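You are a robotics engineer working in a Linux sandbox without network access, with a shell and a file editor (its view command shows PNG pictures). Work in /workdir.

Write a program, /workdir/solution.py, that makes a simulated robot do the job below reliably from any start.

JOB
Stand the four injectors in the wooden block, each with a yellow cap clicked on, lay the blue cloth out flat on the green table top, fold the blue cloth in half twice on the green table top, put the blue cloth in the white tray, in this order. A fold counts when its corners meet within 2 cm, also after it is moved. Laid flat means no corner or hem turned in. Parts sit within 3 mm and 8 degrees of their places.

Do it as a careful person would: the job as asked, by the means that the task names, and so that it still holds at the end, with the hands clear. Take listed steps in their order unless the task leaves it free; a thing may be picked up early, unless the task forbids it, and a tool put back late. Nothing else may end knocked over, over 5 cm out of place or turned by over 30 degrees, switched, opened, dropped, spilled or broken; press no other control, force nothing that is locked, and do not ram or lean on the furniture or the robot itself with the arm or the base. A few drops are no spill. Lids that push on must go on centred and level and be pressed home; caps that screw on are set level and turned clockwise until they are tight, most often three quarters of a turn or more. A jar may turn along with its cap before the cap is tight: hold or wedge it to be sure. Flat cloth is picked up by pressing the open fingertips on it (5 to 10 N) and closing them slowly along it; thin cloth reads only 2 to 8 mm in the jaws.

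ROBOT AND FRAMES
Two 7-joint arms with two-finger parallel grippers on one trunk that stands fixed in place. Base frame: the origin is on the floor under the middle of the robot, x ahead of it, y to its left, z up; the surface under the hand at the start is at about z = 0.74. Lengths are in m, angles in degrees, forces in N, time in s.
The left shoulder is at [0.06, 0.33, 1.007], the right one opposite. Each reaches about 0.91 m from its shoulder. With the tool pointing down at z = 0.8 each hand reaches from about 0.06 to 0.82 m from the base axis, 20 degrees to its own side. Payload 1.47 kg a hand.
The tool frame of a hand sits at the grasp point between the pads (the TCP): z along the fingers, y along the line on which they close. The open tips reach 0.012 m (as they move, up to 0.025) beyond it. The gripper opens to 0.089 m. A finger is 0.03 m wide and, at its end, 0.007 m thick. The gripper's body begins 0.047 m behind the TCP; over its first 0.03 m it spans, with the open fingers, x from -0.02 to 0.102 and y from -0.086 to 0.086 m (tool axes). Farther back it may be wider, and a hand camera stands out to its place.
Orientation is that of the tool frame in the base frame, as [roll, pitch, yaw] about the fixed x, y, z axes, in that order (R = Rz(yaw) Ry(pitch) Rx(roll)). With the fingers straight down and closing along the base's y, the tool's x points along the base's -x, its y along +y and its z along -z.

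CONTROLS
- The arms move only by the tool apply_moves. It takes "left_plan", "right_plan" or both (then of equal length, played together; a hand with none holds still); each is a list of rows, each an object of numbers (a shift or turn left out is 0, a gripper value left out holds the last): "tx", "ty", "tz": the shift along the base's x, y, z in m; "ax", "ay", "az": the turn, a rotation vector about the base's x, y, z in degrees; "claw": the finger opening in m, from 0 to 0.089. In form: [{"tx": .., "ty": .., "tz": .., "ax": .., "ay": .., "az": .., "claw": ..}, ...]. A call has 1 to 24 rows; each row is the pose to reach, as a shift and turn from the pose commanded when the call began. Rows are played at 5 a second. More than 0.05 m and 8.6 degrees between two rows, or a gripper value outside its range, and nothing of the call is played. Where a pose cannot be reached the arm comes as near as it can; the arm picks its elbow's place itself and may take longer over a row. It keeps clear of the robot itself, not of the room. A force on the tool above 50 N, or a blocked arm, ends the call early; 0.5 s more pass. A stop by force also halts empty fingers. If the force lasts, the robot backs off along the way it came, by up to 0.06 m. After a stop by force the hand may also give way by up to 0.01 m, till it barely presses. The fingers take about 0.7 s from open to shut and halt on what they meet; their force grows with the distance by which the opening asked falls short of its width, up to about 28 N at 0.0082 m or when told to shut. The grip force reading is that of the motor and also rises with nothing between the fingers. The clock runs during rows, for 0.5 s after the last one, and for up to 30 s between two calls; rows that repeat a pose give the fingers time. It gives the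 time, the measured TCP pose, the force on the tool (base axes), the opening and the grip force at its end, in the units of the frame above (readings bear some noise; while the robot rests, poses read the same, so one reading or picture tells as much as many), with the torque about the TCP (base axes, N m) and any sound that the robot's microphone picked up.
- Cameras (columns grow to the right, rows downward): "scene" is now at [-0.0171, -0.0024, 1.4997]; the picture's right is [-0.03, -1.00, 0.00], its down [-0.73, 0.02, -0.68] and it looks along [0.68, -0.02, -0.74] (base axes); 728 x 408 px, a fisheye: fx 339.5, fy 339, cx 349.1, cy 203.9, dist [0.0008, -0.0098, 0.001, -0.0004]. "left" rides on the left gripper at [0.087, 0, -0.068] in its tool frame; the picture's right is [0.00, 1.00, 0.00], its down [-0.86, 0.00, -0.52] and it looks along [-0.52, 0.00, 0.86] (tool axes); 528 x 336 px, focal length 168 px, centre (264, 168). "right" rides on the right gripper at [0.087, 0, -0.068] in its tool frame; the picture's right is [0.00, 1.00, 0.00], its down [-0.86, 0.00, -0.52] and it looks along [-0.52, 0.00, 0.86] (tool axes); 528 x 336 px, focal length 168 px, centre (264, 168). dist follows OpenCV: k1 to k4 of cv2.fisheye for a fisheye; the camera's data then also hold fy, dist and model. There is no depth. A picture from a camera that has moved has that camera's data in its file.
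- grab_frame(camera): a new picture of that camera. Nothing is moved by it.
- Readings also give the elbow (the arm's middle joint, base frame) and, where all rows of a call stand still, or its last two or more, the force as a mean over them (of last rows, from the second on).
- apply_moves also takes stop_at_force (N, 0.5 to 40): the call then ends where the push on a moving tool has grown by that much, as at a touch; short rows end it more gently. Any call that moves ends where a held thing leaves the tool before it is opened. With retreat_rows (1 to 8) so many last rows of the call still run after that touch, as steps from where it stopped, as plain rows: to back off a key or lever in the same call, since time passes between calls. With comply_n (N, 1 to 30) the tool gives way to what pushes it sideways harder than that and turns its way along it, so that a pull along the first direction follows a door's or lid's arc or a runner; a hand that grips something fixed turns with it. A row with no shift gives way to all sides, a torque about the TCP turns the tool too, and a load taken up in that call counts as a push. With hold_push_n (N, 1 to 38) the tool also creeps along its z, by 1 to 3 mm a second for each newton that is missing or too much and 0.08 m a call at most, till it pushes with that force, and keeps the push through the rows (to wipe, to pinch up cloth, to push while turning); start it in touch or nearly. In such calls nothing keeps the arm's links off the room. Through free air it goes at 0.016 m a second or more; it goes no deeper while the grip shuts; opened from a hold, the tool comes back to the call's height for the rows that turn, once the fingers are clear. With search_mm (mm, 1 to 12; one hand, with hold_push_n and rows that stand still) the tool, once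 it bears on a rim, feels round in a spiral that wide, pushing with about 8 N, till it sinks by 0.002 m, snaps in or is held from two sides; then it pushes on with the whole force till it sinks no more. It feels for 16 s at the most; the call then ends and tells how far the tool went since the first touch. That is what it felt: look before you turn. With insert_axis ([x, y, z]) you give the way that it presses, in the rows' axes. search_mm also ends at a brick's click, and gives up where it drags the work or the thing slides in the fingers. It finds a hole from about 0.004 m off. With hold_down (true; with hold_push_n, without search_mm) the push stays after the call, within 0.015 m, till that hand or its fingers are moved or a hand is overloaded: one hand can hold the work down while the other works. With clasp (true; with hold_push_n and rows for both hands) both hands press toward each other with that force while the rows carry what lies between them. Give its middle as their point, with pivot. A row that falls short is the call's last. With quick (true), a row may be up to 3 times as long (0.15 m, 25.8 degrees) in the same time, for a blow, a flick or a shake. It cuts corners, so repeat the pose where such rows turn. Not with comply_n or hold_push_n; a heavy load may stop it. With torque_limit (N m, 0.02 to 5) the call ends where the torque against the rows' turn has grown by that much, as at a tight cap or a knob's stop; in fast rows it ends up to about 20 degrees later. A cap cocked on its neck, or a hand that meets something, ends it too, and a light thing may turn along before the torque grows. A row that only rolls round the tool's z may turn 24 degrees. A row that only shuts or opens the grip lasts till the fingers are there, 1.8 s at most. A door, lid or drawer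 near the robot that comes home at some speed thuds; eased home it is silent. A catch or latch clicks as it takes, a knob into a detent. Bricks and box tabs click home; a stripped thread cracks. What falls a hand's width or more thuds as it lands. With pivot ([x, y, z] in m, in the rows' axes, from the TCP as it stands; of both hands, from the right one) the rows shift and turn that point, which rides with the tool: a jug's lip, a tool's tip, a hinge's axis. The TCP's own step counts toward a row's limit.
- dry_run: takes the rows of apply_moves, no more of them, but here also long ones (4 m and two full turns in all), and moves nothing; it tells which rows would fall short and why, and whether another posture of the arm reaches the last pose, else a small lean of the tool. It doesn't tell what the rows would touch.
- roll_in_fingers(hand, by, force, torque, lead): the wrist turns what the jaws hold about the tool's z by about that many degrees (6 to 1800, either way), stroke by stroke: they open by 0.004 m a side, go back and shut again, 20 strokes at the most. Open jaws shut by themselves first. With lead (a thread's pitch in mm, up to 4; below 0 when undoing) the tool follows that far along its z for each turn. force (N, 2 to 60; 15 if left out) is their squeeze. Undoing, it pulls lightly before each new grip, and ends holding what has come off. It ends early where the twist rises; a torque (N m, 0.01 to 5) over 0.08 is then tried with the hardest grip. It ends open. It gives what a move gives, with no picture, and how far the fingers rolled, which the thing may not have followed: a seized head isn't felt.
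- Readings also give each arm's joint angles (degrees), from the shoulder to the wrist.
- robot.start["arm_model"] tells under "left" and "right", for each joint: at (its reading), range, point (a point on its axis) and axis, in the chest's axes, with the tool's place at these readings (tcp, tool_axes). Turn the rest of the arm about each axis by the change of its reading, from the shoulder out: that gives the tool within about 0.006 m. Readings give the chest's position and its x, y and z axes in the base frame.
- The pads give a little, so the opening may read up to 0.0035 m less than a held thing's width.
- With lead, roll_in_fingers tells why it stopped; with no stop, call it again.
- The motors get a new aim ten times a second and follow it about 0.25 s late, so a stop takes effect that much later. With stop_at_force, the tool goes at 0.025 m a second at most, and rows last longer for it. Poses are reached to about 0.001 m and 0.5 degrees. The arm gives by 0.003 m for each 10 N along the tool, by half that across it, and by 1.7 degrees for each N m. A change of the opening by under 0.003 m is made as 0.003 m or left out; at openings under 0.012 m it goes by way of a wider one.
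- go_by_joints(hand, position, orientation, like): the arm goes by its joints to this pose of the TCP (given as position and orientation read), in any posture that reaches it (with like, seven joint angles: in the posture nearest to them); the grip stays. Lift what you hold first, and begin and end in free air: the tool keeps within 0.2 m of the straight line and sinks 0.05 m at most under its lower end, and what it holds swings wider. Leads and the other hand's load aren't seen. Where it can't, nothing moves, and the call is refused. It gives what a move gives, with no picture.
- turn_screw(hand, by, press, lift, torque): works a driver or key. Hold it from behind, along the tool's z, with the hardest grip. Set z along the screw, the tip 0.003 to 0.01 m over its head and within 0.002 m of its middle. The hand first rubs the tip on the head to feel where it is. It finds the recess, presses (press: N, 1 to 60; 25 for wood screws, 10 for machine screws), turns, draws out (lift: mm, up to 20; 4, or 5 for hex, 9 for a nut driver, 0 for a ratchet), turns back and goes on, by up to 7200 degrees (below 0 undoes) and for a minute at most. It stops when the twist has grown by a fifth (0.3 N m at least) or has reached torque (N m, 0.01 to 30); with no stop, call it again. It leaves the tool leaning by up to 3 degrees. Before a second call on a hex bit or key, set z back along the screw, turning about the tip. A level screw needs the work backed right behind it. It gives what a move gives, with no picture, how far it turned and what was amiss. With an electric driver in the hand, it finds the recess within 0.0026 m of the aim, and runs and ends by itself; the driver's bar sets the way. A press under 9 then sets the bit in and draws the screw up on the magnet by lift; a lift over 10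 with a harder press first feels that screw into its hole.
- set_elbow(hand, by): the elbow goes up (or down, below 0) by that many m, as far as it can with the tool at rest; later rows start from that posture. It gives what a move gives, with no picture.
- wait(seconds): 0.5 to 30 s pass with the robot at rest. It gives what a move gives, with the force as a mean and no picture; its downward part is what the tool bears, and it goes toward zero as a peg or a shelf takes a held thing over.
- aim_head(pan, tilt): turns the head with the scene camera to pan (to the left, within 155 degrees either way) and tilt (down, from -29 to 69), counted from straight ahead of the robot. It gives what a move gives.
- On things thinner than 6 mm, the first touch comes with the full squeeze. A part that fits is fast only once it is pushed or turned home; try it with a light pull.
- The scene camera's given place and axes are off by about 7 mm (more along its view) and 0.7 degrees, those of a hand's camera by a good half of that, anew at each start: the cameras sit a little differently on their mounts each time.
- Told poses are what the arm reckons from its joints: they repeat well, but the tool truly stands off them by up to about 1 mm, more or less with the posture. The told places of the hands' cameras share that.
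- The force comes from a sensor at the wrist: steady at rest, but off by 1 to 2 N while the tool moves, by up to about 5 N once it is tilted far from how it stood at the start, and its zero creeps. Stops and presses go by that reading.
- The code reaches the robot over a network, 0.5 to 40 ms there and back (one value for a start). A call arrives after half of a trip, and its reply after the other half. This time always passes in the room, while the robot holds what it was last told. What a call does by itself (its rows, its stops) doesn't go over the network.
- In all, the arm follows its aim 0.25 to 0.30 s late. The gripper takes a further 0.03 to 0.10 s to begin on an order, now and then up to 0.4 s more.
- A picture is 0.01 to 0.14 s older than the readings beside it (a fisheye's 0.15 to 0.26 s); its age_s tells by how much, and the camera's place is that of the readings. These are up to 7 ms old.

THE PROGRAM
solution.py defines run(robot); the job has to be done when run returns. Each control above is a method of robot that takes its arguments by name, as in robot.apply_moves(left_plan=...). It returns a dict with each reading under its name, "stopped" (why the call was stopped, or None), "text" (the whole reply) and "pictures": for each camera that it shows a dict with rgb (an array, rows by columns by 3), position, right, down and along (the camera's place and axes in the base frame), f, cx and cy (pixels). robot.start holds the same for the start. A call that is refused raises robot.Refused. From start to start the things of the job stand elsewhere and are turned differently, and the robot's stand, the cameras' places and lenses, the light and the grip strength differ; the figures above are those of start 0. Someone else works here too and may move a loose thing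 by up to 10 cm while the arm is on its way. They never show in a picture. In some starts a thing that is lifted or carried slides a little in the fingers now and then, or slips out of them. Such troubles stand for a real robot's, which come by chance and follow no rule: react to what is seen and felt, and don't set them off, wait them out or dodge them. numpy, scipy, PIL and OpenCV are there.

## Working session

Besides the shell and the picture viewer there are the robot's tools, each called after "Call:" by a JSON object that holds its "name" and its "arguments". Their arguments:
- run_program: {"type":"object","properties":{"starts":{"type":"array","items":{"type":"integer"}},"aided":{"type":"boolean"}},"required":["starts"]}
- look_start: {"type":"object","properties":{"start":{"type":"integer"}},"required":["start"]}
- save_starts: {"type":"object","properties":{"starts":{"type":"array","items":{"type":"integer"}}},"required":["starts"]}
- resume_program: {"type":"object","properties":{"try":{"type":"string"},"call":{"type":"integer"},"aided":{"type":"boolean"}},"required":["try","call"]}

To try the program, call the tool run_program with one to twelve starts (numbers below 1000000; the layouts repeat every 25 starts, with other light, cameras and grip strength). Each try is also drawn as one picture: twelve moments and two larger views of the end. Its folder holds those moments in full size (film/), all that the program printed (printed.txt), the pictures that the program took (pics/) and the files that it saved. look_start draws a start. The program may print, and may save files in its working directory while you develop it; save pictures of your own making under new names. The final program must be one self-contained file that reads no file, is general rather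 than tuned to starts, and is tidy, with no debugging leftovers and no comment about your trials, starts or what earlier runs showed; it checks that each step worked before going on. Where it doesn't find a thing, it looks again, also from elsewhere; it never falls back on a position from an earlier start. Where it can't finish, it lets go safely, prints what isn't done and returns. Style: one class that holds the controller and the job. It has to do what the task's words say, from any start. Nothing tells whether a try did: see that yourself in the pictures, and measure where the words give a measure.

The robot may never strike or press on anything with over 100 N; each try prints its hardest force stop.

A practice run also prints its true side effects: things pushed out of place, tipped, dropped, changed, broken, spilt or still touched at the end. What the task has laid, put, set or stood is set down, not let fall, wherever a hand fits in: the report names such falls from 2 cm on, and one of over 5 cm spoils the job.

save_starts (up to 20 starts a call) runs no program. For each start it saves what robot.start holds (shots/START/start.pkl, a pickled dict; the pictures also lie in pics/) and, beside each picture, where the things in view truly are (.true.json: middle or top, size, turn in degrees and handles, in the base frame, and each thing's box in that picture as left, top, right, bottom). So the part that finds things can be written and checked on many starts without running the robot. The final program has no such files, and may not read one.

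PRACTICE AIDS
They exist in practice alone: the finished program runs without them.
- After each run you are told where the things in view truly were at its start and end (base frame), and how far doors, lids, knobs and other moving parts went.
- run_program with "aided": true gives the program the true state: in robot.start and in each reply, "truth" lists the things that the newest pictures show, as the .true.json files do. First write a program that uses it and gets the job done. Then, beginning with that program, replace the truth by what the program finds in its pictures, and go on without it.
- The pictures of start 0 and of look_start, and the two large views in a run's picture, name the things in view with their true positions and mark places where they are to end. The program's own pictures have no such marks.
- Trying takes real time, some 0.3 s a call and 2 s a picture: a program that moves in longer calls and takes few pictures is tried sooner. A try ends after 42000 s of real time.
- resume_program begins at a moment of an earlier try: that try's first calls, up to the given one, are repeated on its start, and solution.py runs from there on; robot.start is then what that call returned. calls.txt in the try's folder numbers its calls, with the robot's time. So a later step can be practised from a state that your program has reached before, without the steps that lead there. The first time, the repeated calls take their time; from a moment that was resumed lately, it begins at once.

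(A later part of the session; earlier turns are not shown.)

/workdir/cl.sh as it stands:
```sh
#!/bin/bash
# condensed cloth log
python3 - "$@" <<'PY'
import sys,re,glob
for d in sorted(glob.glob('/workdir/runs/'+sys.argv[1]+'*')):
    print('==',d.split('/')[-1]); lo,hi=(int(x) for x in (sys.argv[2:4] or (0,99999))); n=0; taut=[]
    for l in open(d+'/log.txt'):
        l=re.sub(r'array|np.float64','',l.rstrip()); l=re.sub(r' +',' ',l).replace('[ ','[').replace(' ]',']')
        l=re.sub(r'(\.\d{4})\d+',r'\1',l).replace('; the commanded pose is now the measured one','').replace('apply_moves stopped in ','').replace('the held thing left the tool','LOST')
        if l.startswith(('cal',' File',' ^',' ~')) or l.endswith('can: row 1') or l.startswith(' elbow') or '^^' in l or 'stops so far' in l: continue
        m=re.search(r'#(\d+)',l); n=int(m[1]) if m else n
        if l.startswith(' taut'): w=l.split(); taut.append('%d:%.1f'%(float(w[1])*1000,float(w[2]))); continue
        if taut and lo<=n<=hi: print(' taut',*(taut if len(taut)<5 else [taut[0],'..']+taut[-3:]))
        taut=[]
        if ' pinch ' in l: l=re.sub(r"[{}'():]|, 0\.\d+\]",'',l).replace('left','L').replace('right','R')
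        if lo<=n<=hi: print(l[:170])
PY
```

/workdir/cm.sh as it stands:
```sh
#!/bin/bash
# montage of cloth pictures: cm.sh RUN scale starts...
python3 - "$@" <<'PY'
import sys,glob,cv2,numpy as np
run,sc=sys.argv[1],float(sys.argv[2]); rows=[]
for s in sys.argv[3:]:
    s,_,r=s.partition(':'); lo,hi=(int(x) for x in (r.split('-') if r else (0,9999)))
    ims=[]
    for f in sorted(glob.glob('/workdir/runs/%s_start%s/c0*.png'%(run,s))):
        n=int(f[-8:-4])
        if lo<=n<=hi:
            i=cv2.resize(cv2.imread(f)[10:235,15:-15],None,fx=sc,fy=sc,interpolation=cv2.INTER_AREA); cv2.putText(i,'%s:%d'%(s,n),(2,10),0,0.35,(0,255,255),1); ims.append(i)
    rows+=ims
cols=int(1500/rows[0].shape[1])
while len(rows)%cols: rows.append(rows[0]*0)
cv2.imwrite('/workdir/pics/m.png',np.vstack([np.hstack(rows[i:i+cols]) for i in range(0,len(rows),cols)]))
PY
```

View /workdir/pics/m.png

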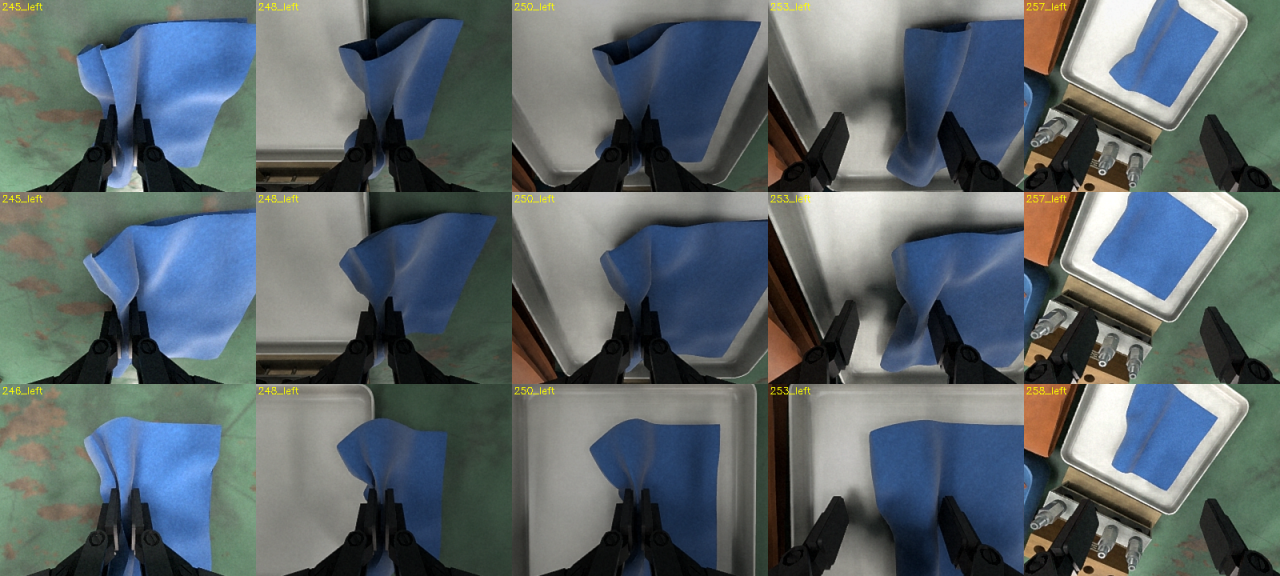

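```bash
cd /workdir; cat dev/11_looking.py dev/12_handling.py
```

```text
    # ------------------------------------------------------------------ looking

    def view(self, hand):
        """A new picture of a hand's camera, with its pose and its colours set right."""
        self.call("wait", seconds=0.5)
        view = make_view(self.call("grab_frame", camera=hand)["pictures"][hand], self.mounts[hand], self.gains[hand])
        if self.width(hand) < OPEN - 0.004:
            points, hidden = gripper_points(round(self.width(hand), 3)), np.zeros(view.free.shape, np.uint8)
            for side, low, high in product((1, -1), (-0.016,), (0.03,)):
                finger = points[(side * points[:, 1] >= 0) & (points[:, 2] > low) & (points[:, 2] < high)]
                cv2.fillConvexPoly(hidden, cv2.convexHull(project(view, placed(finger, [self.pose(hand)])[0]).astype(np.int32)), 1)
            hidden[250:] = 1
            view.free = view.free & (cv2.dilate(hidden, np.ones((9, 9), np.uint8)) == 0)
        return read_colours(view)

    def watch(self, hand, eye, targets, liked=None):
        """A view of some places from an eye point, or from as little above it as the hand's room allows."""
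        room, now = obstacles(self.scene), self.axes(hand) if liked is None else liked
        best, body = (np.inf, None), np.vstack([gripper_points(width) for width in (0.0, 0.045, OPEN)])
        for rise in np.arange(0, 0.2, 0.025):
            place, options = np.asarray(eye, float) + UP * rise, []
            for yaw, pitch in product(range(-170, 180, 20), (0, -15, -30, -45)):
                axes = attitude(yaw, pitch)
                camera = Record(place=place, axes=axes @ CAMERA_AXES, f=185.0, centre=np.array([264.0, 168.0]))
                missed = 1 - sample(gripper_mask(), project(camera, targets)).mean()
                turn = Rotation.from_matrix(axes @ now.T).magnitude()
                options.append((5 * missed + (0.15 if liked is None else 0.8) * turn + 12 * rise + 0.3 * attitude_costs(axes, self.azimuth(hand, place)), axes))
            for cost, axes in sorted(options, key=lambda option: option[0]):
                pose = (place - axes @ CAMERA_AT, axes)
                if cost < best[0] and clearance(room, placed(body, [pose]))[0] > 0.015:
                    effort = strain(self.posture(hand, *pose))
                    if effort < 1.1:
                        best = min(best, (cost + effort ** 2, pose), key=lambda option: option[0])
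        if best[1] is not None:
            self.travel(hand, best[1], OPEN)
        return self.view(hand)

    def calibrate(self, hand, middle):
        """Find how the hand's camera sits on its mount, from views of the bare table."""
        azimuth, pictures = self.azimuth(hand, middle), []
        for twist, pitch, eye in ((-80, -20, (0.07, 0.0, 0.22)), (-45, -28, (-0.05, -0.04, 0.21)), (-25, 0, (0.04, -0.06, 0.18)),
                                  (25, -28, (-0.04, 0.05, 0.25)), (40, 0, (0.08, 0.02, 0.19)), (80, -20, (-0.02, -0.05, 0.22))):
            axes = attitude(azimuth + twist, pitch)
            place = middle + eye - axes @ CAMERA_AT
            while strain(self.posture(hand, place, axes)) > 1.2 and apart(place, middle) < 0.3:
                place = place - heading(azimuth) * 0.02 * np.sign(apart(place, self.chest + self.models[hand].point[0]) - 0.45)
            self.travel(hand, (place, axes), OPEN)
            view = self.view(hand)
            pictures.append(dict(view.picture, rgb=view.rgb))
        self.mounts[hand], residual = mount_error(pictures, middle)
        if DEBUG: print('cal', hand, self.mounts[hand], residual)

    def park(self, hand):
        place = self.chest + [0.38, SIDE[hand] * 0.45, 0.08]
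        self.travel(hand, (place, attitude(0)), OPEN)

    def set_up(self):
        """Get to know the cameras and the things that stay where they are."""
        scene, views = self.scene, []
        for hand in HANDS:
            self.swing(hand, self.chest + [0.42, 0.05 + SIDE[hand] * 0.29, 0.1], attitude(0, -30))
            self.grip(hand, OPEN)
        for hand in HANDS:
            view = self.view(hand)
            shown = view.rgb[is_green(view.rgb) & view.free]
            if len(shown) < 2000:
                raise Trouble("the green table top is not in view")
            self.gains[hand] = TABLE_COLOUR / np.median(shown, axis=0)
            views.append(read_colours(make_view(view.picture, self.mounts[hand], self.gains[hand])))
        middle = at(self.chest + [0.55, 0, 0], scene.table)
        scene.edges = table_edges(views, middle)
        block = find_box(views, "block", middle + [0, 0.1, 0.062], (0.3, 0.5))
        bare = at(block.top + [0.03, -0.33, 0], scene.table)
        self.park("left")
        self.calibrate("right", bare)
        self.park("right")
        self.calibrate("left", bare)
        square = lattice((-0.12, 0, 0.2, 0.42), (-0.25, 0, 0.35), [-0.05])
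        views = [self.watch("left", block.top + [0.1, side, 0.36], block.top + square) for side in (-0.15, 0.1)]
        scene.boxes = {"block": find_box(views, "block", block.top, 0.15),
                       "rack": find_box(views, "rack", at(block.top, scene.table + 0.06), 0.18, range(-40, 41, 4)),
                       "tray": find_box(views, "tray", at(block.top + [0.25, 0, 0], scene.table + 0.022), (0.15, 0.3), range(-44, 46, 4)),
                       "basket": find_box(views, "basket", at(block.top + [0, 0.25, 0], scene.table + 0.045), 0.15, range(-24, 25, 4))}
        self.place_board()
        grid = level_grid(bare + [0, -0.25, 0.02], 0.28, 0.005)
        cloth = grid[ndimage.binary_opening(evidence(views, "blue", grid)[0] > 0.4, iterations=2)]
        if len(cloth):
            scene.heaps = [make_box((cloth.min(axis=0) + cloth.max(axis=0)) / 2 + UP * 0.03, 0.0, np.ptp(cloth, axis=0) + [0.02, 0.02, 0.05])]

    def place_board(self):
        scene, rack = self.scene, self.scene.boxes["rack"]
        board = make_box(rack.top - RACK_ON_BOARD * rack.turn[:, 0] - UP * SIZES["rack"][2], rack.yaw, SIZES["board"])
        scene.boxes["board"] = board
        scene.area = (board.top[:2] + [0.03, -0.17], np.array([0.22, 0.35]))

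    def follow_box(self, views, name, reach):
        """Bring a box up to date, on the level where it shows best."""
        old, table = self.scene.boxes[name], self.scene.table
        levels = (table + 0.062, table + 0.05) if name == "block" else (old.top[2],)
        finds = [find_box(views, name, at(old.top, level), reach, old.yaw + np.arange(-32, 33, 4)) for level in levels]
        found = max(finds, key=lambda box: box.match + box.clearness + 0.1 * (box.top[2] == old.top[2]))
        if found.match > 0.25:
            self.scene.boxes[name] = found

    def survey(self):
        """Find the block, the injectors and the caps anew, looking from more places while some are missing."""
        scene, views = self.scene, []
        eyes = [(0.02, -0.41), (0.02, -0.3), (0.02, -0.17), (0.045, -0.04), (0.045, 0.07), (-0.09, 0.05),
                (-0.08, -0.08), (0.14, 0.0), (-0.03, 0.14), (-0.08, -0.25), (0.12, -0.25)]
        if self.position("left")[1] > scene.boxes["board"].top[1] - 0.1:
            eyes[:6] = eyes[5::-1]
        for eye in eyes:
            board = scene.boxes["board"]
            targets = board.top + lattice(np.linspace(-0.14, 0.16, 5), eye[1] + np.linspace(-0.13, 0.08, 4), [0]) @ board.turn.T
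            views.append(self.watch("left", board.top + board.turn @ at(eye, 0.24), targets, attitude(-90, -15)))
            if len(views) in (6, 8, 11):
                self.read_scene(views)
                if len(scene.things) == 8:
                    break

    def read_scene(self, views):
        scene = self.scene
        self.follow_box(views, "rack", 0.11)
        self.follow_box(views, "block", 0.13)
        self.place_board()
        for view in views:
            prepare(view, scene)
        known, scene.views, scene.things = [thing.seat for thing in scene.things], views, []
        for name in ("block", "rack"):
            for index, hole in enumerate(holes_of(scene.boxes[name])):
                filled = clutter(views, hole) > (0.22 if (name, index) in known else 0.27)
                capped = name == "block" and evidence(views, "cap", hole + lattice((-0.004, 0.004), (-0.004, 0.004), [0.048]))[0].mean() > 0.55
                for kind, height, there in (("injector", 0.002, filled), ("cap", 0.043, filled and capped)):
                    if there:
                        scene.things.append(make_thing(kind, hole + UP * height, UP, (name, index)))
                        claim(views, scene.things[-1])
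        for kind in PROFILES:
            scene.things += find_loose(views, scene, kind, max(4 - len(self.things(kind)), 0))

    def things(self, kind, seat=None):
        """The things of a kind: all, those in the block or the rack, or the loose ones."""
        return [thing for thing in self.scene.things if thing.kind == kind and seat in (None, thing.seat[0])]

    def look_closer(self, thing, eyes):
        """Fit a thing anew to views from close by; tell whether it is still there."""
        scene = self.scene
        views = [self.watch("left", thing.place + eye, thing.place + lattice((-0.035, 0.035), (-0.035, 0.035), [0])) for eye in eyes]
        return self.refit(thing, views + sorted(scene.views, key=lambda view: apart(view.place, thing.place))[:2])

    def refit(self, thing, views):
        scene = self.scene
        for view in views:
            prepare(view, scene)
        for other in scene.things:
            if other is not thing:
                claim(views, other)
        if thing.kind == "cap":
            found = fit_cap(views, scene, [(thing.place, level) for level in supports(scene, thing.place)])
        else:
            found = fit_injector(views, scene, thing)
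        if DEBUG and (not found.sound or np.linalg.norm(found.place - thing.place) > 0.003 or found.axis @ thing.axis < 0.99): print('  refit', thing.kind, found.place - thing.place, found.axis, 'mis %.2f sure %.2f' % (found.misfit, found.sure), found.sound)
        if found.sound and np.linalg.norm(found.place - thing.place) < 0.03:
            vars(thing).update(vars(found), examined=True)
            return True
        self.doubted.append(thing.place)
        return sum(np.linalg.norm(place - thing.place) < 0.008 for place in self.doubted) > 1

    # ------------------------------------------------------------------ handling

    def plan(self, thing, goals, scene=None):
        """The best way for the left hand to take a thing and bring it to one of the goals, or None."""
        room, local, ways = obstacles(scene or self.scene, thing), hold_attitudes(), holds(thing.kind)
        ends = [thing] + goals
        axes = np.array([frame_of(end.axis) @ local for end in ends])
        costs = np.array([attitude_costs(turned, self.azimuth("left", end.place)) + end.cost for end, turned in zip(ends, axes)])
        for place, turned in self.failed:
            if np.linalg.norm(place - thing.place) < 0.01:
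                costs[0] += 1.5 * np.exp(-((axes[0] - turned) ** 2).sum(axis=(-1, -2)) / 0.3)
        pairs = costs[0][None, :, None] + costs[1:, None]

        @lru_cache(maxsize=None)
        def judge(index, turn, lean):
            turned = axes[index, turn, lean]
            cost = hold_costs(room, ends[index], turned, ways, self.least_room)
            if not np.isfinite(cost).any():
                return cost
            effort = strain(self.posture("left", *hold_pose(ends[index], turned, ways[0])))
            return cost + (effort ** 2 if effort < 1.15 else np.inf)

        best, extras = None, np.array([hold.cost for hold in ways])
        for flat in np.argsort(pairs, axis=None)[:np.isfinite(pairs).sum()]:
            goal, turn, turn_there, lean = map(int, np.unravel_index(flat, pairs.shape))
            if (best and pairs.flat[flat] > best.cost - 0.25) or judge.cache_info().misses > 3000:
                break
            if np.isfinite(judge(0, turn, lean)).any():
                total = pairs.flat[flat] + extras + judge(0, turn, lean) + judge(goal + 1, turn_there, lean)
                if total.min() < (best.cost if best else np.inf):
                    hold = ways[np.argmin(total)]
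                    best = Record(cost=total.min(), thing=thing, hold=hold, goal=goals[goal], axes=axes[0, turn, lean],
                                  axes_there=axes[goal + 1, turn_there, lean])
        return best

    def failures(self, thing):
        """How often a hold on a thing has failed where it is now."""
        return sum(np.linalg.norm(place - thing.place) < 0.01 for place, _ in self.failed)

    def creep(self, goal, force, step=0.005):
        """Move the left hand to a place until it meets something; tell how far short it stopped."""
        self.move("left", goal, step=step, stop_at_force=force)
        return float(np.linalg.norm(self.position("left") - goal))

    def back_off(self, opening):
        """Open the left hand's fingers and draw them out along themselves."""
        self.grip("left", opening)
        self.shift("left", -0.04 * self.axes("left")[:, 2], step=0.015)

    def holding(self, plan):
        return abs(self.width("left") - plan.hold.width) < (0.006 if plan.thing.kind == "cap" else 0.0035)

    def take(self, plan):
        """Take the planned hold and lift the thing free; tell whether it is in the hand."""
        thing, hold = plan.thing, plan.hold
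        place, axes = hold_pose(thing, plan.axes, hold)
        self.failed.append((thing.place, axes))
        if not self.travel("left", (place - 0.04 * axes[:, 2], axes), hold.opening):
            return False
        if thing.seat[0] == "loose":
            view = self.view("left")
            prepare(view, self.scene)
            for other in self.scene.things:
                if other is not thing:
                    claim([view], other)
            found = fit_outline([view], thing, on_its_level, 3)
            if DEBUG and (found.misfit > 0.35 or apart(found.place, thing.place) > 0.005): print('  hover', found.place - thing.place, 'mis %.2f' % found.misfit, found.sound)
            off = found.place - thing.place
            gone = found.seen and found.misfit > 0.5 or np.linalg.norm(off - 0.65 * (off @ thing.axis) * thing.axis) > 0.007
            if gone and self.failures(thing) < 2:
                return False
        if self.creep(place, 6) > 0.003:
            if DEBUG: print('  blocked', self.position("left") - place)
            self.back_off(hold.opening)
            return False
        self.grip("left", 0.0)
        skin = skin_of(thing)
        plan.skin = (skin - place) @ axes
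        if self.holding(plan):
            room, body = obstacles(self.scene, thing), placed(gripper_points(hold.width), [(place, axes)])[0]
            rack = self.scene.boxes["rack"]
            away = rack.turn[:, 0] * np.sign((thing.place - rack.top) @ rack.turn[:, 0])

            def snugness(way):
                offsets = [way * 0.01, way * 0.02] + [way * 0.02 + UP * rise for rise in (0.01, 0.02, 0.03, 0.04)]
                return -min(clearance(room, np.array([np.vstack([body, skin]) + offset for offset in offsets])).min(), 0.002)

            upright = thing.kind == "injector" and thing.axis[2] > 0.95
            slides = (away, thing.axis * np.sign(thing.axis @ away + 1e-9)) if thing.kind == "injector" else (away,)
            ways = [UP] if upright else [UP, -axes[:, 2], *(unit(way + part * UP) for way in slides for part in (0.3, 0.08))]
            out = place + 0.02 * min(ways, key=snugness)
            if self.follow({"left": [out, out + UP * (0.035 if upright else 0.005)]}, step=0.005, stop_at_force=15) and self.holding(plan):
                self.failed.pop()
                return True
            if self.holding(plan):
                self.creep(place, 6)
        if DEBUG: print('  no hold', self.width("left"), self.state["stopped"])
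        self.back_off(hold.opening)
        return False

    def bring(self, plan, above):
        """Carry the held thing to a little above its goal."""
        place, axes = hold_pose(plan.goal, plan.axes_there, plan.hold)
        self.travel("left", (place + UP * above, axes), held=plan)
        return self.holding(plan) and np.linalg.norm(self.position("left") - place - UP * above) < 0.005

    def set_down(self, plan):
        """Put the held thing on the table at its goal."""
        if self.bring(plan, 0.02) or self.holding(plan):
            self.creep(hold_pose(plan.goal, plan.axes_there, plan.hold)[0], 4, 0.004)
        self.back_off(min(plan.hold.opening + 0.004, OPEN))

    def free_spot(self, thing):
        """A roomy place on the bare table within easy reach of the left hand."""
        scene, board = self.scene, self.scene.boxes["board"]
        spots = at(board.top, scene.table + 0.01) + lattice(np.arange(-0.09, 0.2, 0.015), np.arange(-0.405, -0.15, 0.015), [0])
        size = 0.045 if thing.kind == "injector" else 0.01
        room = np.min([box_distance(box, spots) for box in (*scene.boxes.values(), *scene.heaps)], axis=0) - 0.03
        for other in scene.things:
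            if other is not thing:
                room = np.minimum(room, thing_distance(other, spots))
        brink = np.maximum(0.16 - inside_by(scene.edges, spots), 0)
        stained = evidence(scene.views, "injector", spots[:, None] + lattice((-0.025, 0, 0.025), (-0.025, 0, 0.025), [-0.01]))[0].mean(axis=1)
        reach = np.linalg.norm((spots - self.chest - self.models["left"].point[0])[:, :2], axis=1)
        score = np.minimum(room - size, 0.04) - 0.25 * brink - 0.03 * stained - 0.6 * np.maximum(np.abs(reach - 0.52) - 0.12, 0)
        return spots[np.argmax(score - 0.02 * np.linalg.norm(spots - thing.place, axis=1))]

    def resting_goals(self, thing, rise):
        """Ways for a thing to be set on a free spot with its axis rising by this angle; best it lies across the arm."""
        spot, goals = self.free_spot(thing), []
        drops = (0.0003,) if thing.kind == "injector" else (0.0003, 0.003)
        for turn, drop in product(range(0, 360, 30) if abs(rise) < 90 else [0], drops):
            axis = heading(self.azimuth("left", spot) + turn) * np.cos(np.radians(rise)) + UP * np.sin(np.radians(rise))
            goals.append(make_thing(thing.kind, at(spot, self.scene.table + depth_below(thing.kind, axis[2]) + drop), axis))
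            goals[-1].cost = 100 * drop + (0.6 * abs(abs(wrap(turn)) - 90) / 90 if abs(rise) < 45 else 0)
        return goals

    def slide(self, name, by):
        """Take the block, or the wall of the laundry basket, between the fingers and slide it."""
        box, options = self.scene.boxes[name], []
        room = obstacles(self.scene, box)
        if name == "block":
            spots, yaws, opening, shut = box.top + np.outer((0, 0.023, -0.023, 0.046, -0.046, 0.07, -0.07), box.turn[:, 1]), (-90, 90), 0.066, 0.0
        else:
            wall = box.top - box.turn[:, 1] * (box.half[1] - 0.003)
            spots, yaws, opening, shut = wall + np.outer((0, 0.02, -0.02, 0.04, -0.04, 0.06, -0.06), box.turn[:, 0]), (0,), 0.018, 0.013
        for spot, yaw, roll in product(spots, yaws, (0, 10, -10)):
            axes = attitude(box.yaw + yaw, 0, roll)
            pose = (spot - UP * 0.011 - axes[:, 2] * tip_reach(opening), axes)
            free = clearance(room, placed(gripper_points(opening), [(pose[0] + UP * rise, axes) for rise in (0, 0.02, 0.04)])).min()
            effort = max(strain(self.posture("left", pose[0] + part * by, axes)) for part in (0, 1))
            options.append((effort ** 2 + 10 * apart(spot, spots[0]) + abs(roll) / 20 - 300 * min(free, 0.004), free, pose))
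        _, free, (place, axes) = min(options, key=lambda option: option[0])
        if DEBUG: print('  slide', name, by, free, place)
        if free < 0 or not self.travel("left", (place + UP * 0.05, axes), opening):
            return False
        reached = self.creep(place, 8) < 0.004
        if reached:
            self.grip("left", shut)
            start = self.position("left")
            self.creep(start + by, 22)
            done = (self.position("left") - start) * [1, 1, 0]
            self.scene.boxes[name] = make_box(box.top + done, box.yaw, 2 * box.half)
            self.slid[name] = self.slid.get(name, 0) + done
        self.grip("left", opening)
        self.shift("left", UP * 0.05, step=0.015)
        return reached
```

```bash
cd /workdir && cat dev/13_injectors.py dev/02_pictures.py
```

```text
    # ------------------------------------------------------------------ injectors and caps

    def in_the_open(self, thing):
        return min(box_distance(box, thing.place) for box in self.scene.boxes.values()) > 0.055

    def examine(self, thing):
        """Look at a loose thing from above and from a side; a cap on its side is looked at from both ends."""
        if thing.examined:
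            return True
        if thing.kind == "injector":
            along = unit(thing.axis * [1, 1, 0]) if thing.axis[2] < 0.8 else unit((self.scene.boxes["block"].top - thing.place) * [-1, -1, 0])
            return self.look_closer(thing, [UP * 0.14 + along * 0.07, UP * 0.14 - along * 0.07])
        views = [self.watch("left", thing.place + UP * 0.11, thing.place + lattice((-0.02, 0.02), (-0.02, 0.02), [0]))]
        if not self.refit(thing, views):
            return False
        for end in (1, -1):
            if abs(thing.axis[2]) < 0.5 and thing.sure < 0.25:
                ends = unit(thing.axis * np.sign(thing.axis @ (thing.place - self.chest))) * end
                views.append(self.watch("left", thing.place + UP * 0.11 + ends * 0.09, thing.place + lattice((-0.02, 0.02), (-0.02, 0.02), [0])))
                self.refit(thing, views)
        return True

    def lay_out(self, thing, scene=None):
        """A plan to set a loose thing on the bare table as it lies."""
        rise = 0 if thing.kind == "injector" or abs(thing.axis[2]) < 0.5 else 90 * np.sign(thing.axis[2])
        return self.plan(thing, self.resting_goals(thing, rise), scene)

    def turn_up(self, cap):
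        """A plan to set a cap down so far turned that it tips from its top onto its side, or from there onto its rim."""
        if cap.kind == "cap" and cap.axis[2] < 0.5 and (cap.sure > 0.15 or self.in_the_open(cap)):
            return self.plan(cap, self.resting_goals(cap, 70 if cap.axis[2] > -0.5 else -20))
        return None

    def can_wait(self, thing):
        """Whether a thing can still be taken where it lies when the block is full and all is back in its place."""
        scene = self.scene
        boxes = {name: make_box(box.top - self.slid.get(name, 0), box.yaw, 2 * box.half) for name, box in scene.boxes.items()}
        things = [other for other in scene.things if other.seat[0] == "loose"]
        things += [make_thing("injector", hole + UP * 0.005, UP) for hole in holes_of(boxes["block"])]
        self.least_room = ROOMY
        return self.in_the_open(thing) or self.lay_out(thing, Record(**{**vars(scene), "boxes": boxes, "things": things})) is not None

    def next_hole(self):
        """The injector to be, in the first free hole: filled in a row, the holes leave the hand one free side."""
        taken = [thing.seat[1] for thing in self.things("injector", "block")]
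        return [make_thing("injector", hole + UP * 0.002, UP, ("block", index))
                for index, hole in enumerate(holes_of(self.scene.boxes["block"])) if index not in taken][:1]

    def move_out(self, thing):
        """Lay a thing out if it can be taken; tell whether anything was tried."""
        if self.examine(thing):
            plan = self.turn_up(thing) or self.lay_out(thing)
            if plan is None:
                return False
            if self.take(plan):
                self.set_down(plan)
        return True

    def give_up_hold(self, plan):
        """Lay what the hand holds on the bare table again."""
        if not self.holding(plan):
            self.back_off(OPEN)
            return
        self.shift("left", UP * 0.05, step=0.015)
        local, room = frame_of(plan.goal.axis).T @ plan.axes_there, obstacles(self.scene, plan.thing)
        options = []
        for goal, turn in product(self.resting_goals(plan.thing, 90 if plan.thing.kind == "cap" else 0), range(0, 360, 15)):
            axes = frame_of(goal.axis) @ spin(UP * np.radians(turn)) @ local
            options.append((attitude_costs(axes, self.azimuth("left", goal.place)) + goal.cost, goal, axes))
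        for cost, goal, axes in sorted(options, key=lambda option: option[0]):
            pose = hold_pose(goal, axes, plan.hold)
            if clearance(room, placed(gripper_points(plan.hold.opening), [pose]))[0] > -0.001 and strain(self.posture("left", *pose)) < 1.15:
                plan.goal, plan.axes_there = goal, axes
                break
        self.set_down(plan)

    def insert(self, thing):
        """Stand an injector in a free hole of the block; tell whether anything was tried."""
        if thing.seat[0] == "loose" and not self.examine(thing):
            return True
        plan = self.plan(thing, self.next_hole())
        if plan is None or abs(plan.hold.along) > 0.027:
            return False
        if not self.take(plan):
            return True
        if self.bring(plan, 0.057) and self.sink(hold_pose(plan.goal, plan.axes_there, plan.hold)[0]):
            self.back_off(plan.hold.opening)
        else:
            self.give_up_hold(plan)
        return True

    def sink(self, seat):
        """Lower the held injector into its hole; circling the nozzle in the hole brings the loose block into line."""
        for force in (3, 5, 8, 12):
            self.creep(seat - UP * 0.012, force, 0.004)
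            left = self.position("left")[2] - seat[2]
            if DEBUG: print('  sink', left, self.force("left"), self.width("left"))
            if left < 0.012:
                if left > 0.003:
                    self.creep(seat - UP * 0.004, 10, 0.003)
                return left > -0.009
            if left > 0.038 or self.width("left") < 0.015:
                return False
            centre = seat + UP * (max(left, 0.024) + 0.004)
            self.follow({"left": [centre] + [centre + heading(turn * 24) * (0.0072 - 0.0012 * turn / 42) for turn in range(42)] + [centre]})
        return False

    def put_on(self, cap):
        """Put a standing cap on an injector that has none; tell whether anything was tried."""
        capped = [thing.seat for thing in self.things("cap", "block")]
        goals = [make_thing("cap", injector.place + UP * 0.042, UP, injector.seat)
                 for injector in self.things("injector", "block") if injector.seat not in capped]
        if not goals:
            return False
        if not self.examine(cap):
            return True
        plan = self.plan(cap, goals[:1]) if cap.axis[2] > 0.5 else None
        if plan is None:
            return self.move_out(cap)
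        if not self.take(plan):
            return True
        seat, self.heard = hold_pose(plan.goal, plan.axes_there, plan.hold)[0], ""
        if self.bring(plan, 0.02):
            self.move("left", seat + UP * 0.015)
            self.creep(seat - UP * 0.006, 3, 0.002)
            if DEBUG: print('  cap touch', self.position("left") - seat)
            if self.position("left")[2] > seat[2] + 0.004:
                self.call("apply_moves", left_plan=[{}] * 3, hold_push_n=10, search_mm=4)
                if DEBUG: print('  cap search', self.position("left") - seat, self.force("left"))
            if -0.0045 < self.position("left")[2] - seat[2] < 0.004 and self.holding(plan):
                top = plan.goal.place + (self.position("left") - seat) * [1, 1, 0] + UP * 0.007
                self.back_off(plan.hold.opening)
                self.press(top, plan.goal.seat)
                return True
        self.give_up_hold(plan)
        return True

    def press(self, top, seat):
        """Press a cap home with the shut fingertips, and listen for its click."""
        axes = attitude(self.scene.boxes["block"].yaw - 90)
        self.travel("left", (top + UP * (TIP + 0.012), axes), 0.0)
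        self.creep(top + UP * (TIP - 0.006), 3, 0.002)
        rest = self.position("left")
        for force in (20, 38, 38):
            if "snap" not in self.heard and rest[2] > top[2] + TIP - 0.005:
                self.call("apply_moves", left_plan=[{}] * 9, hold_push_n=force)
        if DEBUG: print('  press', rest - top - UP * TIP, self.heard)
        if "snap" in self.heard:
            self.clicked.add(seat)
        self.shift("left", UP * 0.06, step=0.02)

    def make_room(self, thing):
        """Move a cap, the block or the laundry basket away from a thing that cannot be taken."""
        boxes, caps = self.scene.boxes, [cap for cap in self.things("cap", "loose") if cap is not thing]
        board, block, basket = boxes["board"], boxes["block"], boxes["basket"]
        if any(self.move_out(cap) for cap in caps if thing_distance(thing, cap.place) < 0.045):
            return True
        away = -np.sign((thing.place - block.top) @ block.turn[:, 0]) * block.turn[:, 0]
        spare = 0.067 - (block.top - board.top) @ away
        if "basket" not in self.slid and box_distance(basket, thing.place) < (0.03 if spare > 0.015 else 0.07):
            if self.slide("basket", basket.turn[:, 1] * 0.04):
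                return True
        if spare < 0.015 or box_distance(block, thing.place) > 0.09:
            return False
        sweep = make_box(block.top + away * spare / 2, block.yaw, 2 * block.half + [spare, 0, 0.012])
        if any(self.move_out(cap) for cap in caps if box_distance(sweep, cap.place) < 0.012):
            return True
        room = obstacles(self.scene, block, board, *self.things("injector", "block"), *self.things("cap", "block"))
        front = block.place + away * block.half[0] + lattice([0], np.linspace(-1, 1, 25) * block.half[1], (-0.018, -0.01, 0.02)) @ block.turn.T
        way = 0.0
        while way < spare - 0.004 and clearance(room, front + away * (way + 0.005)) > 0.003:
            way += 0.005
        if way > 0.012 and self.slide("block", away * way):
            return True
        return "basket" not in self.slid and box_distance(basket, thing.place) < 0.07 and self.slide("basket", basket.turn[:, 1] * 0.04)

    def slide_back(self):
        """Put the block and the laundry basket back where they stood; tell whether one was moved."""
        moved = [name for name, by in list(self.slid.items()) if self.slide(name, -by)]
        for name in moved:
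            del self.slid[name]
        return bool(moved)

    def next_step(self):
        """Do the next thing that brings the injectors and caps nearer their places; tell whether there was one."""
        caps, injectors = (sorted(self.things(kind, "loose"), key=self.failures) for kind in ("cap", "injector"))
        standing = [thing for thing in injectors if thing.axis[2] > 0.9]
        lying = [thing for thing in injectors if thing.axis[2] <= 0.9]
        urgent = [thing for thing in lying + caps if not self.can_wait(thing)]
        if len(urgent) == 1 and urgent[0].kind == "injector" and self.insert(urgent[0]):
            return True
        for self.least_room in (ROOMY, TIGHT):
            if any(map(self.move_out, urgent)) or any(map(self.insert, standing + self.things("injector", "rack"))):
                return True
            if any(map(self.make_room, urgent + standing)) or any(map(self.move_out, standing)):
                return True
        if not urgent + standing and len(self.scene.things) == 8 and self.slide_back():
            return True
        for self.least_room in (ROOMY, TIGHT):
            if any(map(self.insert, lying)) or any(map(self.move_out, lying)) or any(map(self.make_room, lying)):
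                return True
        for cap in self.things("cap", "block"):
            if cap.seat not in self.clicked:
                self.heard = ""
                self.press(cap.place + UP * 0.007, cap.seat)
                return True
        for self.least_room in (ROOMY, TIGHT):
            if len(self.things("injector", "block")) == 4 and (any(map(self.put_on, caps)) or any(map(self.make_room, caps))):
                return True
        return False

    def injectors_done(self):
        return (len(self.things("injector", "block")) == 4 and not self.slid
                and sum(cap.seat in self.clicked for cap in self.things("cap", "block")) == 4)

    def stand_injectors(self):
        idle = 0
        for _ in range(50):
            self.survey()
            if self.injectors_done():
                return
            idle = 0 if self.next_step() else idle + 1
            if idle == 3:
                break
        raise Trouble("not all four injectors stand in the block with their caps clicked on")


# ---------------------------------------------------------------------- pictures

@lru_cache(maxsize=None)
def gripper_mask():
    """The pixels of a hand's picture that its own open gripper leaves free."""
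    mask = np.ones((336, 528), np.uint8)
    outline = np.array([(0, 336), (0, 300), (85, 285), (128, 232), (168, 197), (198, 197), (206, 232), (180, 275)])
    cv2.fillPoly(mask, [np.vstack([outline, (outline * [-1, 1] + [528, 0])[::-1]]).astype(np.int32)], 0)
    return mask > 0


def make_view(picture, error, gain=1.0):
    """A picture with its camera's place and axes corrected by the error of the mount."""
    told = np.array([picture["right"], picture["down"], picture["along"]], float).T
    rgb = np.minimum(np.asarray(picture["rgb"], np.float32) * gain, 255 * np.min(gain))
    return Record(picture=picture, rgb=rgb, free=gripper_mask(),
                  place=np.asarray(picture["position"], float) + told @ error[:3], axes=told @ spin(error[3:]),
                  f=picture["f"], centre=np.array([picture["cx"], picture["cy"]]) - 0.5)


def project(view, points):
    local = (np.asarray(points) - view.place) @ view.axes
    return view.centre + view.f * local[..., :2] / np.maximum(local[..., 2:], 1e-3)


def rays(view, pixels):
    flat = (np.asarray(pixels, float) - view.centre) / view.f
    return np.concatenate([flat, np.ones_like(flat[..., :1])], axis=-1) @ view.axes.T


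def on_level(view, pixels, z):
    """Where the rays through these pixels meet the level z."""
    ray = rays(view, pixels)
    return view.place + ray * (z - view.place[2]) / np.minimum(ray[..., 2:], -1e-3)


def sample(image, pixels):
    """An image's values at these pixels, 0 outside it."""
    grid = np.asarray(pixels, np.float32)
    flat = grid if grid.ndim == 3 else grid.reshape(1, -1, 2)
    values = cv2.remap(image.astype(np.float32, copy=False), flat, None, cv2.INTER_LINEAR)
    return values.reshape(grid.shape[:-1] + image.shape[2:])


def level_grid(middle, half, step):
    """Places on the level of a middle point; rows run along x, columns along y."""
    along_x, along_y = (np.arange(-round(h / step), round(h / step) + 1) * step for h in np.broadcast_to(half, 2))
    return np.asarray(middle, float) + np.stack(np.meshgrid(along_x, along_y, [0.0], indexing="ij"), axis=-1)[:, :, 0]


def from_above(view, grid):
    """The colours that a view shows at the places of a grid, and which of these it sees."""
    pixels = project(view, grid)
    return sample(view.rgb, pixels), sample(view.free, pixels) > 0.99


def tints(rgb):
    """Red against green and blue against green, both free of brightness."""
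    logs = np.log(rgb + 6.0)
    return logs[..., 0] - logs[..., 1], logs[..., 2] - logs[..., 1]


def is_green(rgb):
    red, blue = tints(rgb)
    return (red < -0.12) & (blue < -0.06) & (rgb[..., 1] > 25)


def table_matches(views, middle):
    """Pixel pairs that show the same spot of the table's pattern in two views."""
    grid = level_grid(middle, 0.17, 0.001)
    maps = []
    for view in views:
        rgb, seen = from_above(view, grid)
        pattern = np.dstack([tints(rgb)[0], np.log(rgb.sum(axis=-1) + 18.0)])
        pattern = cv2.GaussianBlur(pattern, (0, 0), 1.2) - cv2.GaussianBlur(pattern, (0, 0), 7.0)
        plain = cv2.blur(is_green(rgb).astype(np.float32), (41, 41)) > 0.45
        near = np.linalg.norm(grid - view.place, axis=-1) < 0.34
        maps.append((pattern, ndimage.minimum_filter(seen, 51, mode="constant") & plain & near))
    matches = []
    for a, b in combinations(range(len(views)), 2):
        usable = maps[a][1] & maps[b][1]
        usable[:36] = usable[-36:] = usable[:, :36] = usable[:, -36:] = False
        spots = cv2.goodFeaturesToTrack(maps[a][0][..., 0].copy(), 40, 0.02, 16, mask=usable.astype(np.uint8), blockSize=15)
        for column, row in [] if spots is None else spots[:, 0].astype(int):
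            patch = maps[a][0][row - 17:row + 18, column - 17:column + 18]
            score = cv2.matchTemplate(maps[b][0][row - 35:row + 36, column - 35:column + 36], patch, cv2.TM_CCOEFF_NORMED)
            i, k = np.unravel_index(np.argmax(score), score.shape)
            if score[i, k] > 0.7 and 0 < i < 36 and 0 < k < 36:
                fine = [(s[0] - s[2]) / (2 * (s[0] - 2 * s[1] + s[2]) - 1e-9) for s in (score[i - 1:i + 2, k], score[i, k - 1:k + 2])]
                moved = grid[row, column] + at(np.add(fine, [i - 18, k - 18]) * 0.001, 0)
                matches.append((a, b, *project(views[a], grid[row, column]), *project(views[b], moved)))
    return np.array(matches).reshape(-1, 6)


def mount_error(pictures, middle):
    """The camera's shift and turn on its mount that make its views of the table agree, and how well they do."""
    error = np.zeros(6)
    for _ in range(2):
        views = [make_view(picture, error) for picture in pictures]
        matches = table_matches(views, middle)
        if len(matches) < 25:
            return error, np.inf

        def misfit(trial):
            ends = np.zeros((2, len(matches), 3))
            for index, (picture, shift) in enumerate(zip(pictures, trial[6:].reshape(-1, 3))):
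                view = make_view(dict(picture, rgb=0, position=picture["position"] + shift), trial[:6])
                for end in range(2):
                    own = matches[:, end] == index
                    ends[end, own] = on_level(view, matches[own, 2 + 2 * end:4 + 2 * end], middle[2])
            gaps = (ends[0] - ends[1])[:, :2].ravel() / 0.0005
            return np.r_[gaps / (1 + gaps ** 2) ** 0.25, trial / spreads]

        spreads = np.repeat([0.004, 0.006, 0.0004], [3, 3, 3 * len(pictures)])
        fit = least_squares(misfit, np.r_[error, np.zeros(3 * len(pictures))], x_scale=spreads)
        error = fit.x[:6]
    return error, float(np.median(np.abs(fit.fun)) * 0.0005)
```

```bash
cd /workdir && for d in runs/051_*; do echo "${d##*_} $(grep -c 'flat ' $d/log.txt) looks, $(grep -c taut $d/log.txt) taut; $(grep -B1 'flat ' $d/log.txt | tail -2 | tr '\n' ' ' | cut -c1-170)"; done; ./cm.sh 051 0.5 150
```

```text
start150 43 looks, 69 taut; #896 2159s CLOTH 0.629 0.6 0.772 (136,-150,9) (-107,-67,3) (-2,157,2) (56,133,1)   flat 0.0843 [103.   5.   5. 159.] (3.1, 0) 
start151 15 looks, 2 taut; #388 933s CLOTH 1.026 0.99 0.748 (-158,-158,1) (-157,158,1) (160,156,4) (156,-158,1)   flat 0.0080 [4. 5. 5. 4.] (0.8, -91) 
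start152 10 looks, 3 taut; #222 492s CLOTH 1.028 0.99 0.745 (160,156,3) (160,-156,1) (-156,-157,1) (-156,158,1)   flat 0.0063 [4. 3. 5. 4.] (0.5, 0) 
start153 9 looks, 3 taut; #207 460s CLOTH 1.032 1.0 0.747 (159,-157,7) (-155,-155,3) (-154,160,1) (161,159,1)   flat 0.0060 [4. 5. 7. 6.] (0.4, 90) 
start154 9 looks, 4 taut; #207 462s CLOTH 1.029 0.97 0.75 (157,159,8) (161,-154,1) (-155,-157,1) (-157,158,1)   flat 0.0071 [6. 8. 7. 3.] (1.1, -89) 
start156 10 looks, 4 taut; #227 497s CLOTH 1.031 0.99 0.746 (158,-160,1) (-157,-158,1) (-154,155,1) (160,154,1)   flat 0.0063 [4. 3. 4. 5.] (0.6, 0) 
start157 12 looks, 8 taut; #257 579s CLOTH 1.049 1.0 0.746 (158,160,1) (159,-157,1) (-158,-160,1) (-159,154,1)   flat 0.0072 [6. 3. 4. 5.] (0.8, 0) 
start158 9 looks, 6 taut; #220 492s CLOTH 1.018 0.99 0.75 (157,157,9) (156,-153,5) (-155,-155,6) (-157,158,1)   flat 0.0063 [4. 4. 3. 4.] (0.2, -90) 
start159 12 looks, 4 taut; #285 657s CLOTH 1.042 1.0 0.746 (156,158,5) (155,-159,2) (-161,-163,1) (-160,154,1)   flat 0.0057 [9. 6. 3. 4.] (0.5, -89) 
start161 8 looks, 4 taut; #201 425s CLOTH 1.033 1.0 0.746 (159,-160,4) (-156,-157,1) (-156,155,1) (159,156,1)   flat 0.0068 [4. 5. 3. 5.] (0.3, 0) 
start163 33 looks, 52 taut; #821 1859s CLOTH 0.948 0.93 0.755 (159,138,1) (163,-142,1) (-152,-153,1) (-146,162,1)   flat 0.0122 [ 8. 16.  7. 12.] (0.4, -87) 
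start164 12 looks, 3 taut; #274 614s CLOTH 1.038 1.0 0.746 (-155,-155,3) (-154,161,1) (161,159,1) (160,-157,1)   flat 0.0080 [ 3.  3.  5. 10.] (0.7, -90) 
```

View /workdir/pics/m.png

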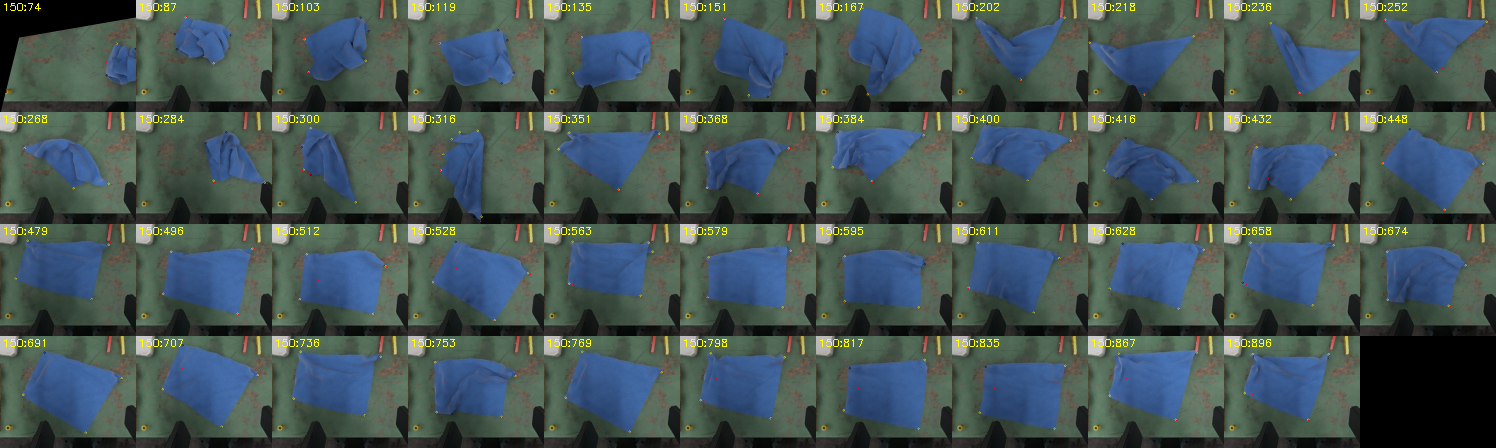

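```bash
cd /workdir && ./cl.sh 051_start150 440 740 | grep -v drag | cut -c1-150; ./cm.sh 051 0.5 163 151
```

```text
== 051_start150
#448 1111s CLOTH 0.691 0.67 0.772 (23,-229,4) (-163,-67,5) (28,183,1) (40,83,1)
 flat 0.0731 [86. 147. 82. 182.] (3.9, -25)
 #454 pinch L [0.131, 0.065, 15, 0.0035, R [0.026, -0.191, 83, 0.0035
 taut 117:0.0 .. 132:0.3 135:0.6 138:1.3
#479 1176s CLOTH 0.641 0.62 0.779 (156,-170,1) (-72,-96,4) (9,208,1) (50,120,1)
 flat 0.0776 [103. 10. 9. 174.] (3.1, -3)
#496 1220s CLOTH 0.711 0.69 0.765 (135,-202,1) (-129,-137,5) (-53,164,1) (8,86,1)
 flat 0.0808 [33. 47. 45. 104.] (2.7, 2)
#512 1261s CLOTH 0.695 0.67 0.774 (62,-187,7) (-128,-137,5) (-75,161,1) (7,85,1)
 flat 0.0719 [34. 94. 49. 84.] (3.2, -8)
#528 1304s CLOTH 0.708 0.69 0.768 (31,-217,4) (-157,-76,4) (-1,176,1) (52,76,1)
 flat 0.0662 [78. 132. 78. 153.] (2.4, -24)
 #534 pinch L [0.13 , 0.068, 21, 0.0027, R [0.036, -0.178, 83, 0.0101
 #541 pinch R [0.033, -0.178, 83, 0.0027
 taut 118:0.0 .. 123:0.4 126:0.4 129:1.1
#563 1378s CLOTH 0.608 0.58 0.781 (115,-165,8) (-58,-118,3) (-10,156,1) (41,117,1)
 flat 0.0961 [106. 7. 7. 147.] (1.3, -1)
#579 1420s CLOTH 0.689 0.66 0.763 (117,-173,4) (-104,-145,2) (-66,160,1) (-5,97,1)
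 flat 0.0711 [54. 24. 54. 90.] (2.1, 4)
#595 1460s CLOTH 0.664 0.64 0.772 (65,-166,2) (-103,-145,2) (-79,158,1) (-5,98,1)
 flat 0.0924 [54. 60. 54. 78.] (4.5, -6)
#611 1504s CLOTH 0.682 0.66 0.758 (90,-159,1) (-128,-54,2) (-28,206,1) (42,137,1)
 flat 0.0740 [104. 56. 12. 139.] (2.7, -11)
#628 1552s CLOTH 0.706 0.68 0.759 (122,-195,1) (-110,-94,2) (-31,186,1) (45,105,1)
 flat 0.0739 [77. 45. 26. 130.] (3.1, -4)
 #634 pinch L [0.126, 0.112, 38, 0.0039, R [0.124, -0.162, 97, 0.0082
 taut 118:0.0 .. 129:0.2 132:0.3 135:0.8
#658 1612s CLOTH 0.684 0.66 0.769 (139,-168,8) (-97,-87,2) (-12,182,1) (59,130,1)
 flat 0.0686 [92. 11. 9. 149.] (3.5, -2)
#674 1654s CLOTH 0.620 0.59 0.775 (59,-152,1) (-99,-89,1) (-76,145,1) (39,123,1)
 flat 0.0808 [91. 80. 32. 82.] (4.7, -10)
#691 1698s CLOTH 0.754 0.73 0.765 (56,-215,1) (-160,-71,2) (-10,168,1) (83,92,1)
 flat 0.0743 [84. 107. 65. 150.] (2.9, -18)
#707 1743s CLOTH 0.735 0.71 0.765 (69,-215,1) (-136,-70,1) (12,153,1) (103,86,1)
 flat 0.0692 [87. 95. 81. 170.] (2.8, -22)
 #713 pinch L [0.164, 0.07 , 24, 0.0031, R [0.076, -0.184, 88, 0.0074
 taut 118:0.0 .. 126:0.3 130:0.5 132:1.2
#736 1801s CLOTH 0.685 0.66 0.77 (139,-165,11) (-88,-104,4) (-20,170,1) (79,136,1)
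 flat 0.0615 [87. 9. 14. 139.] (2.4, -4)
```

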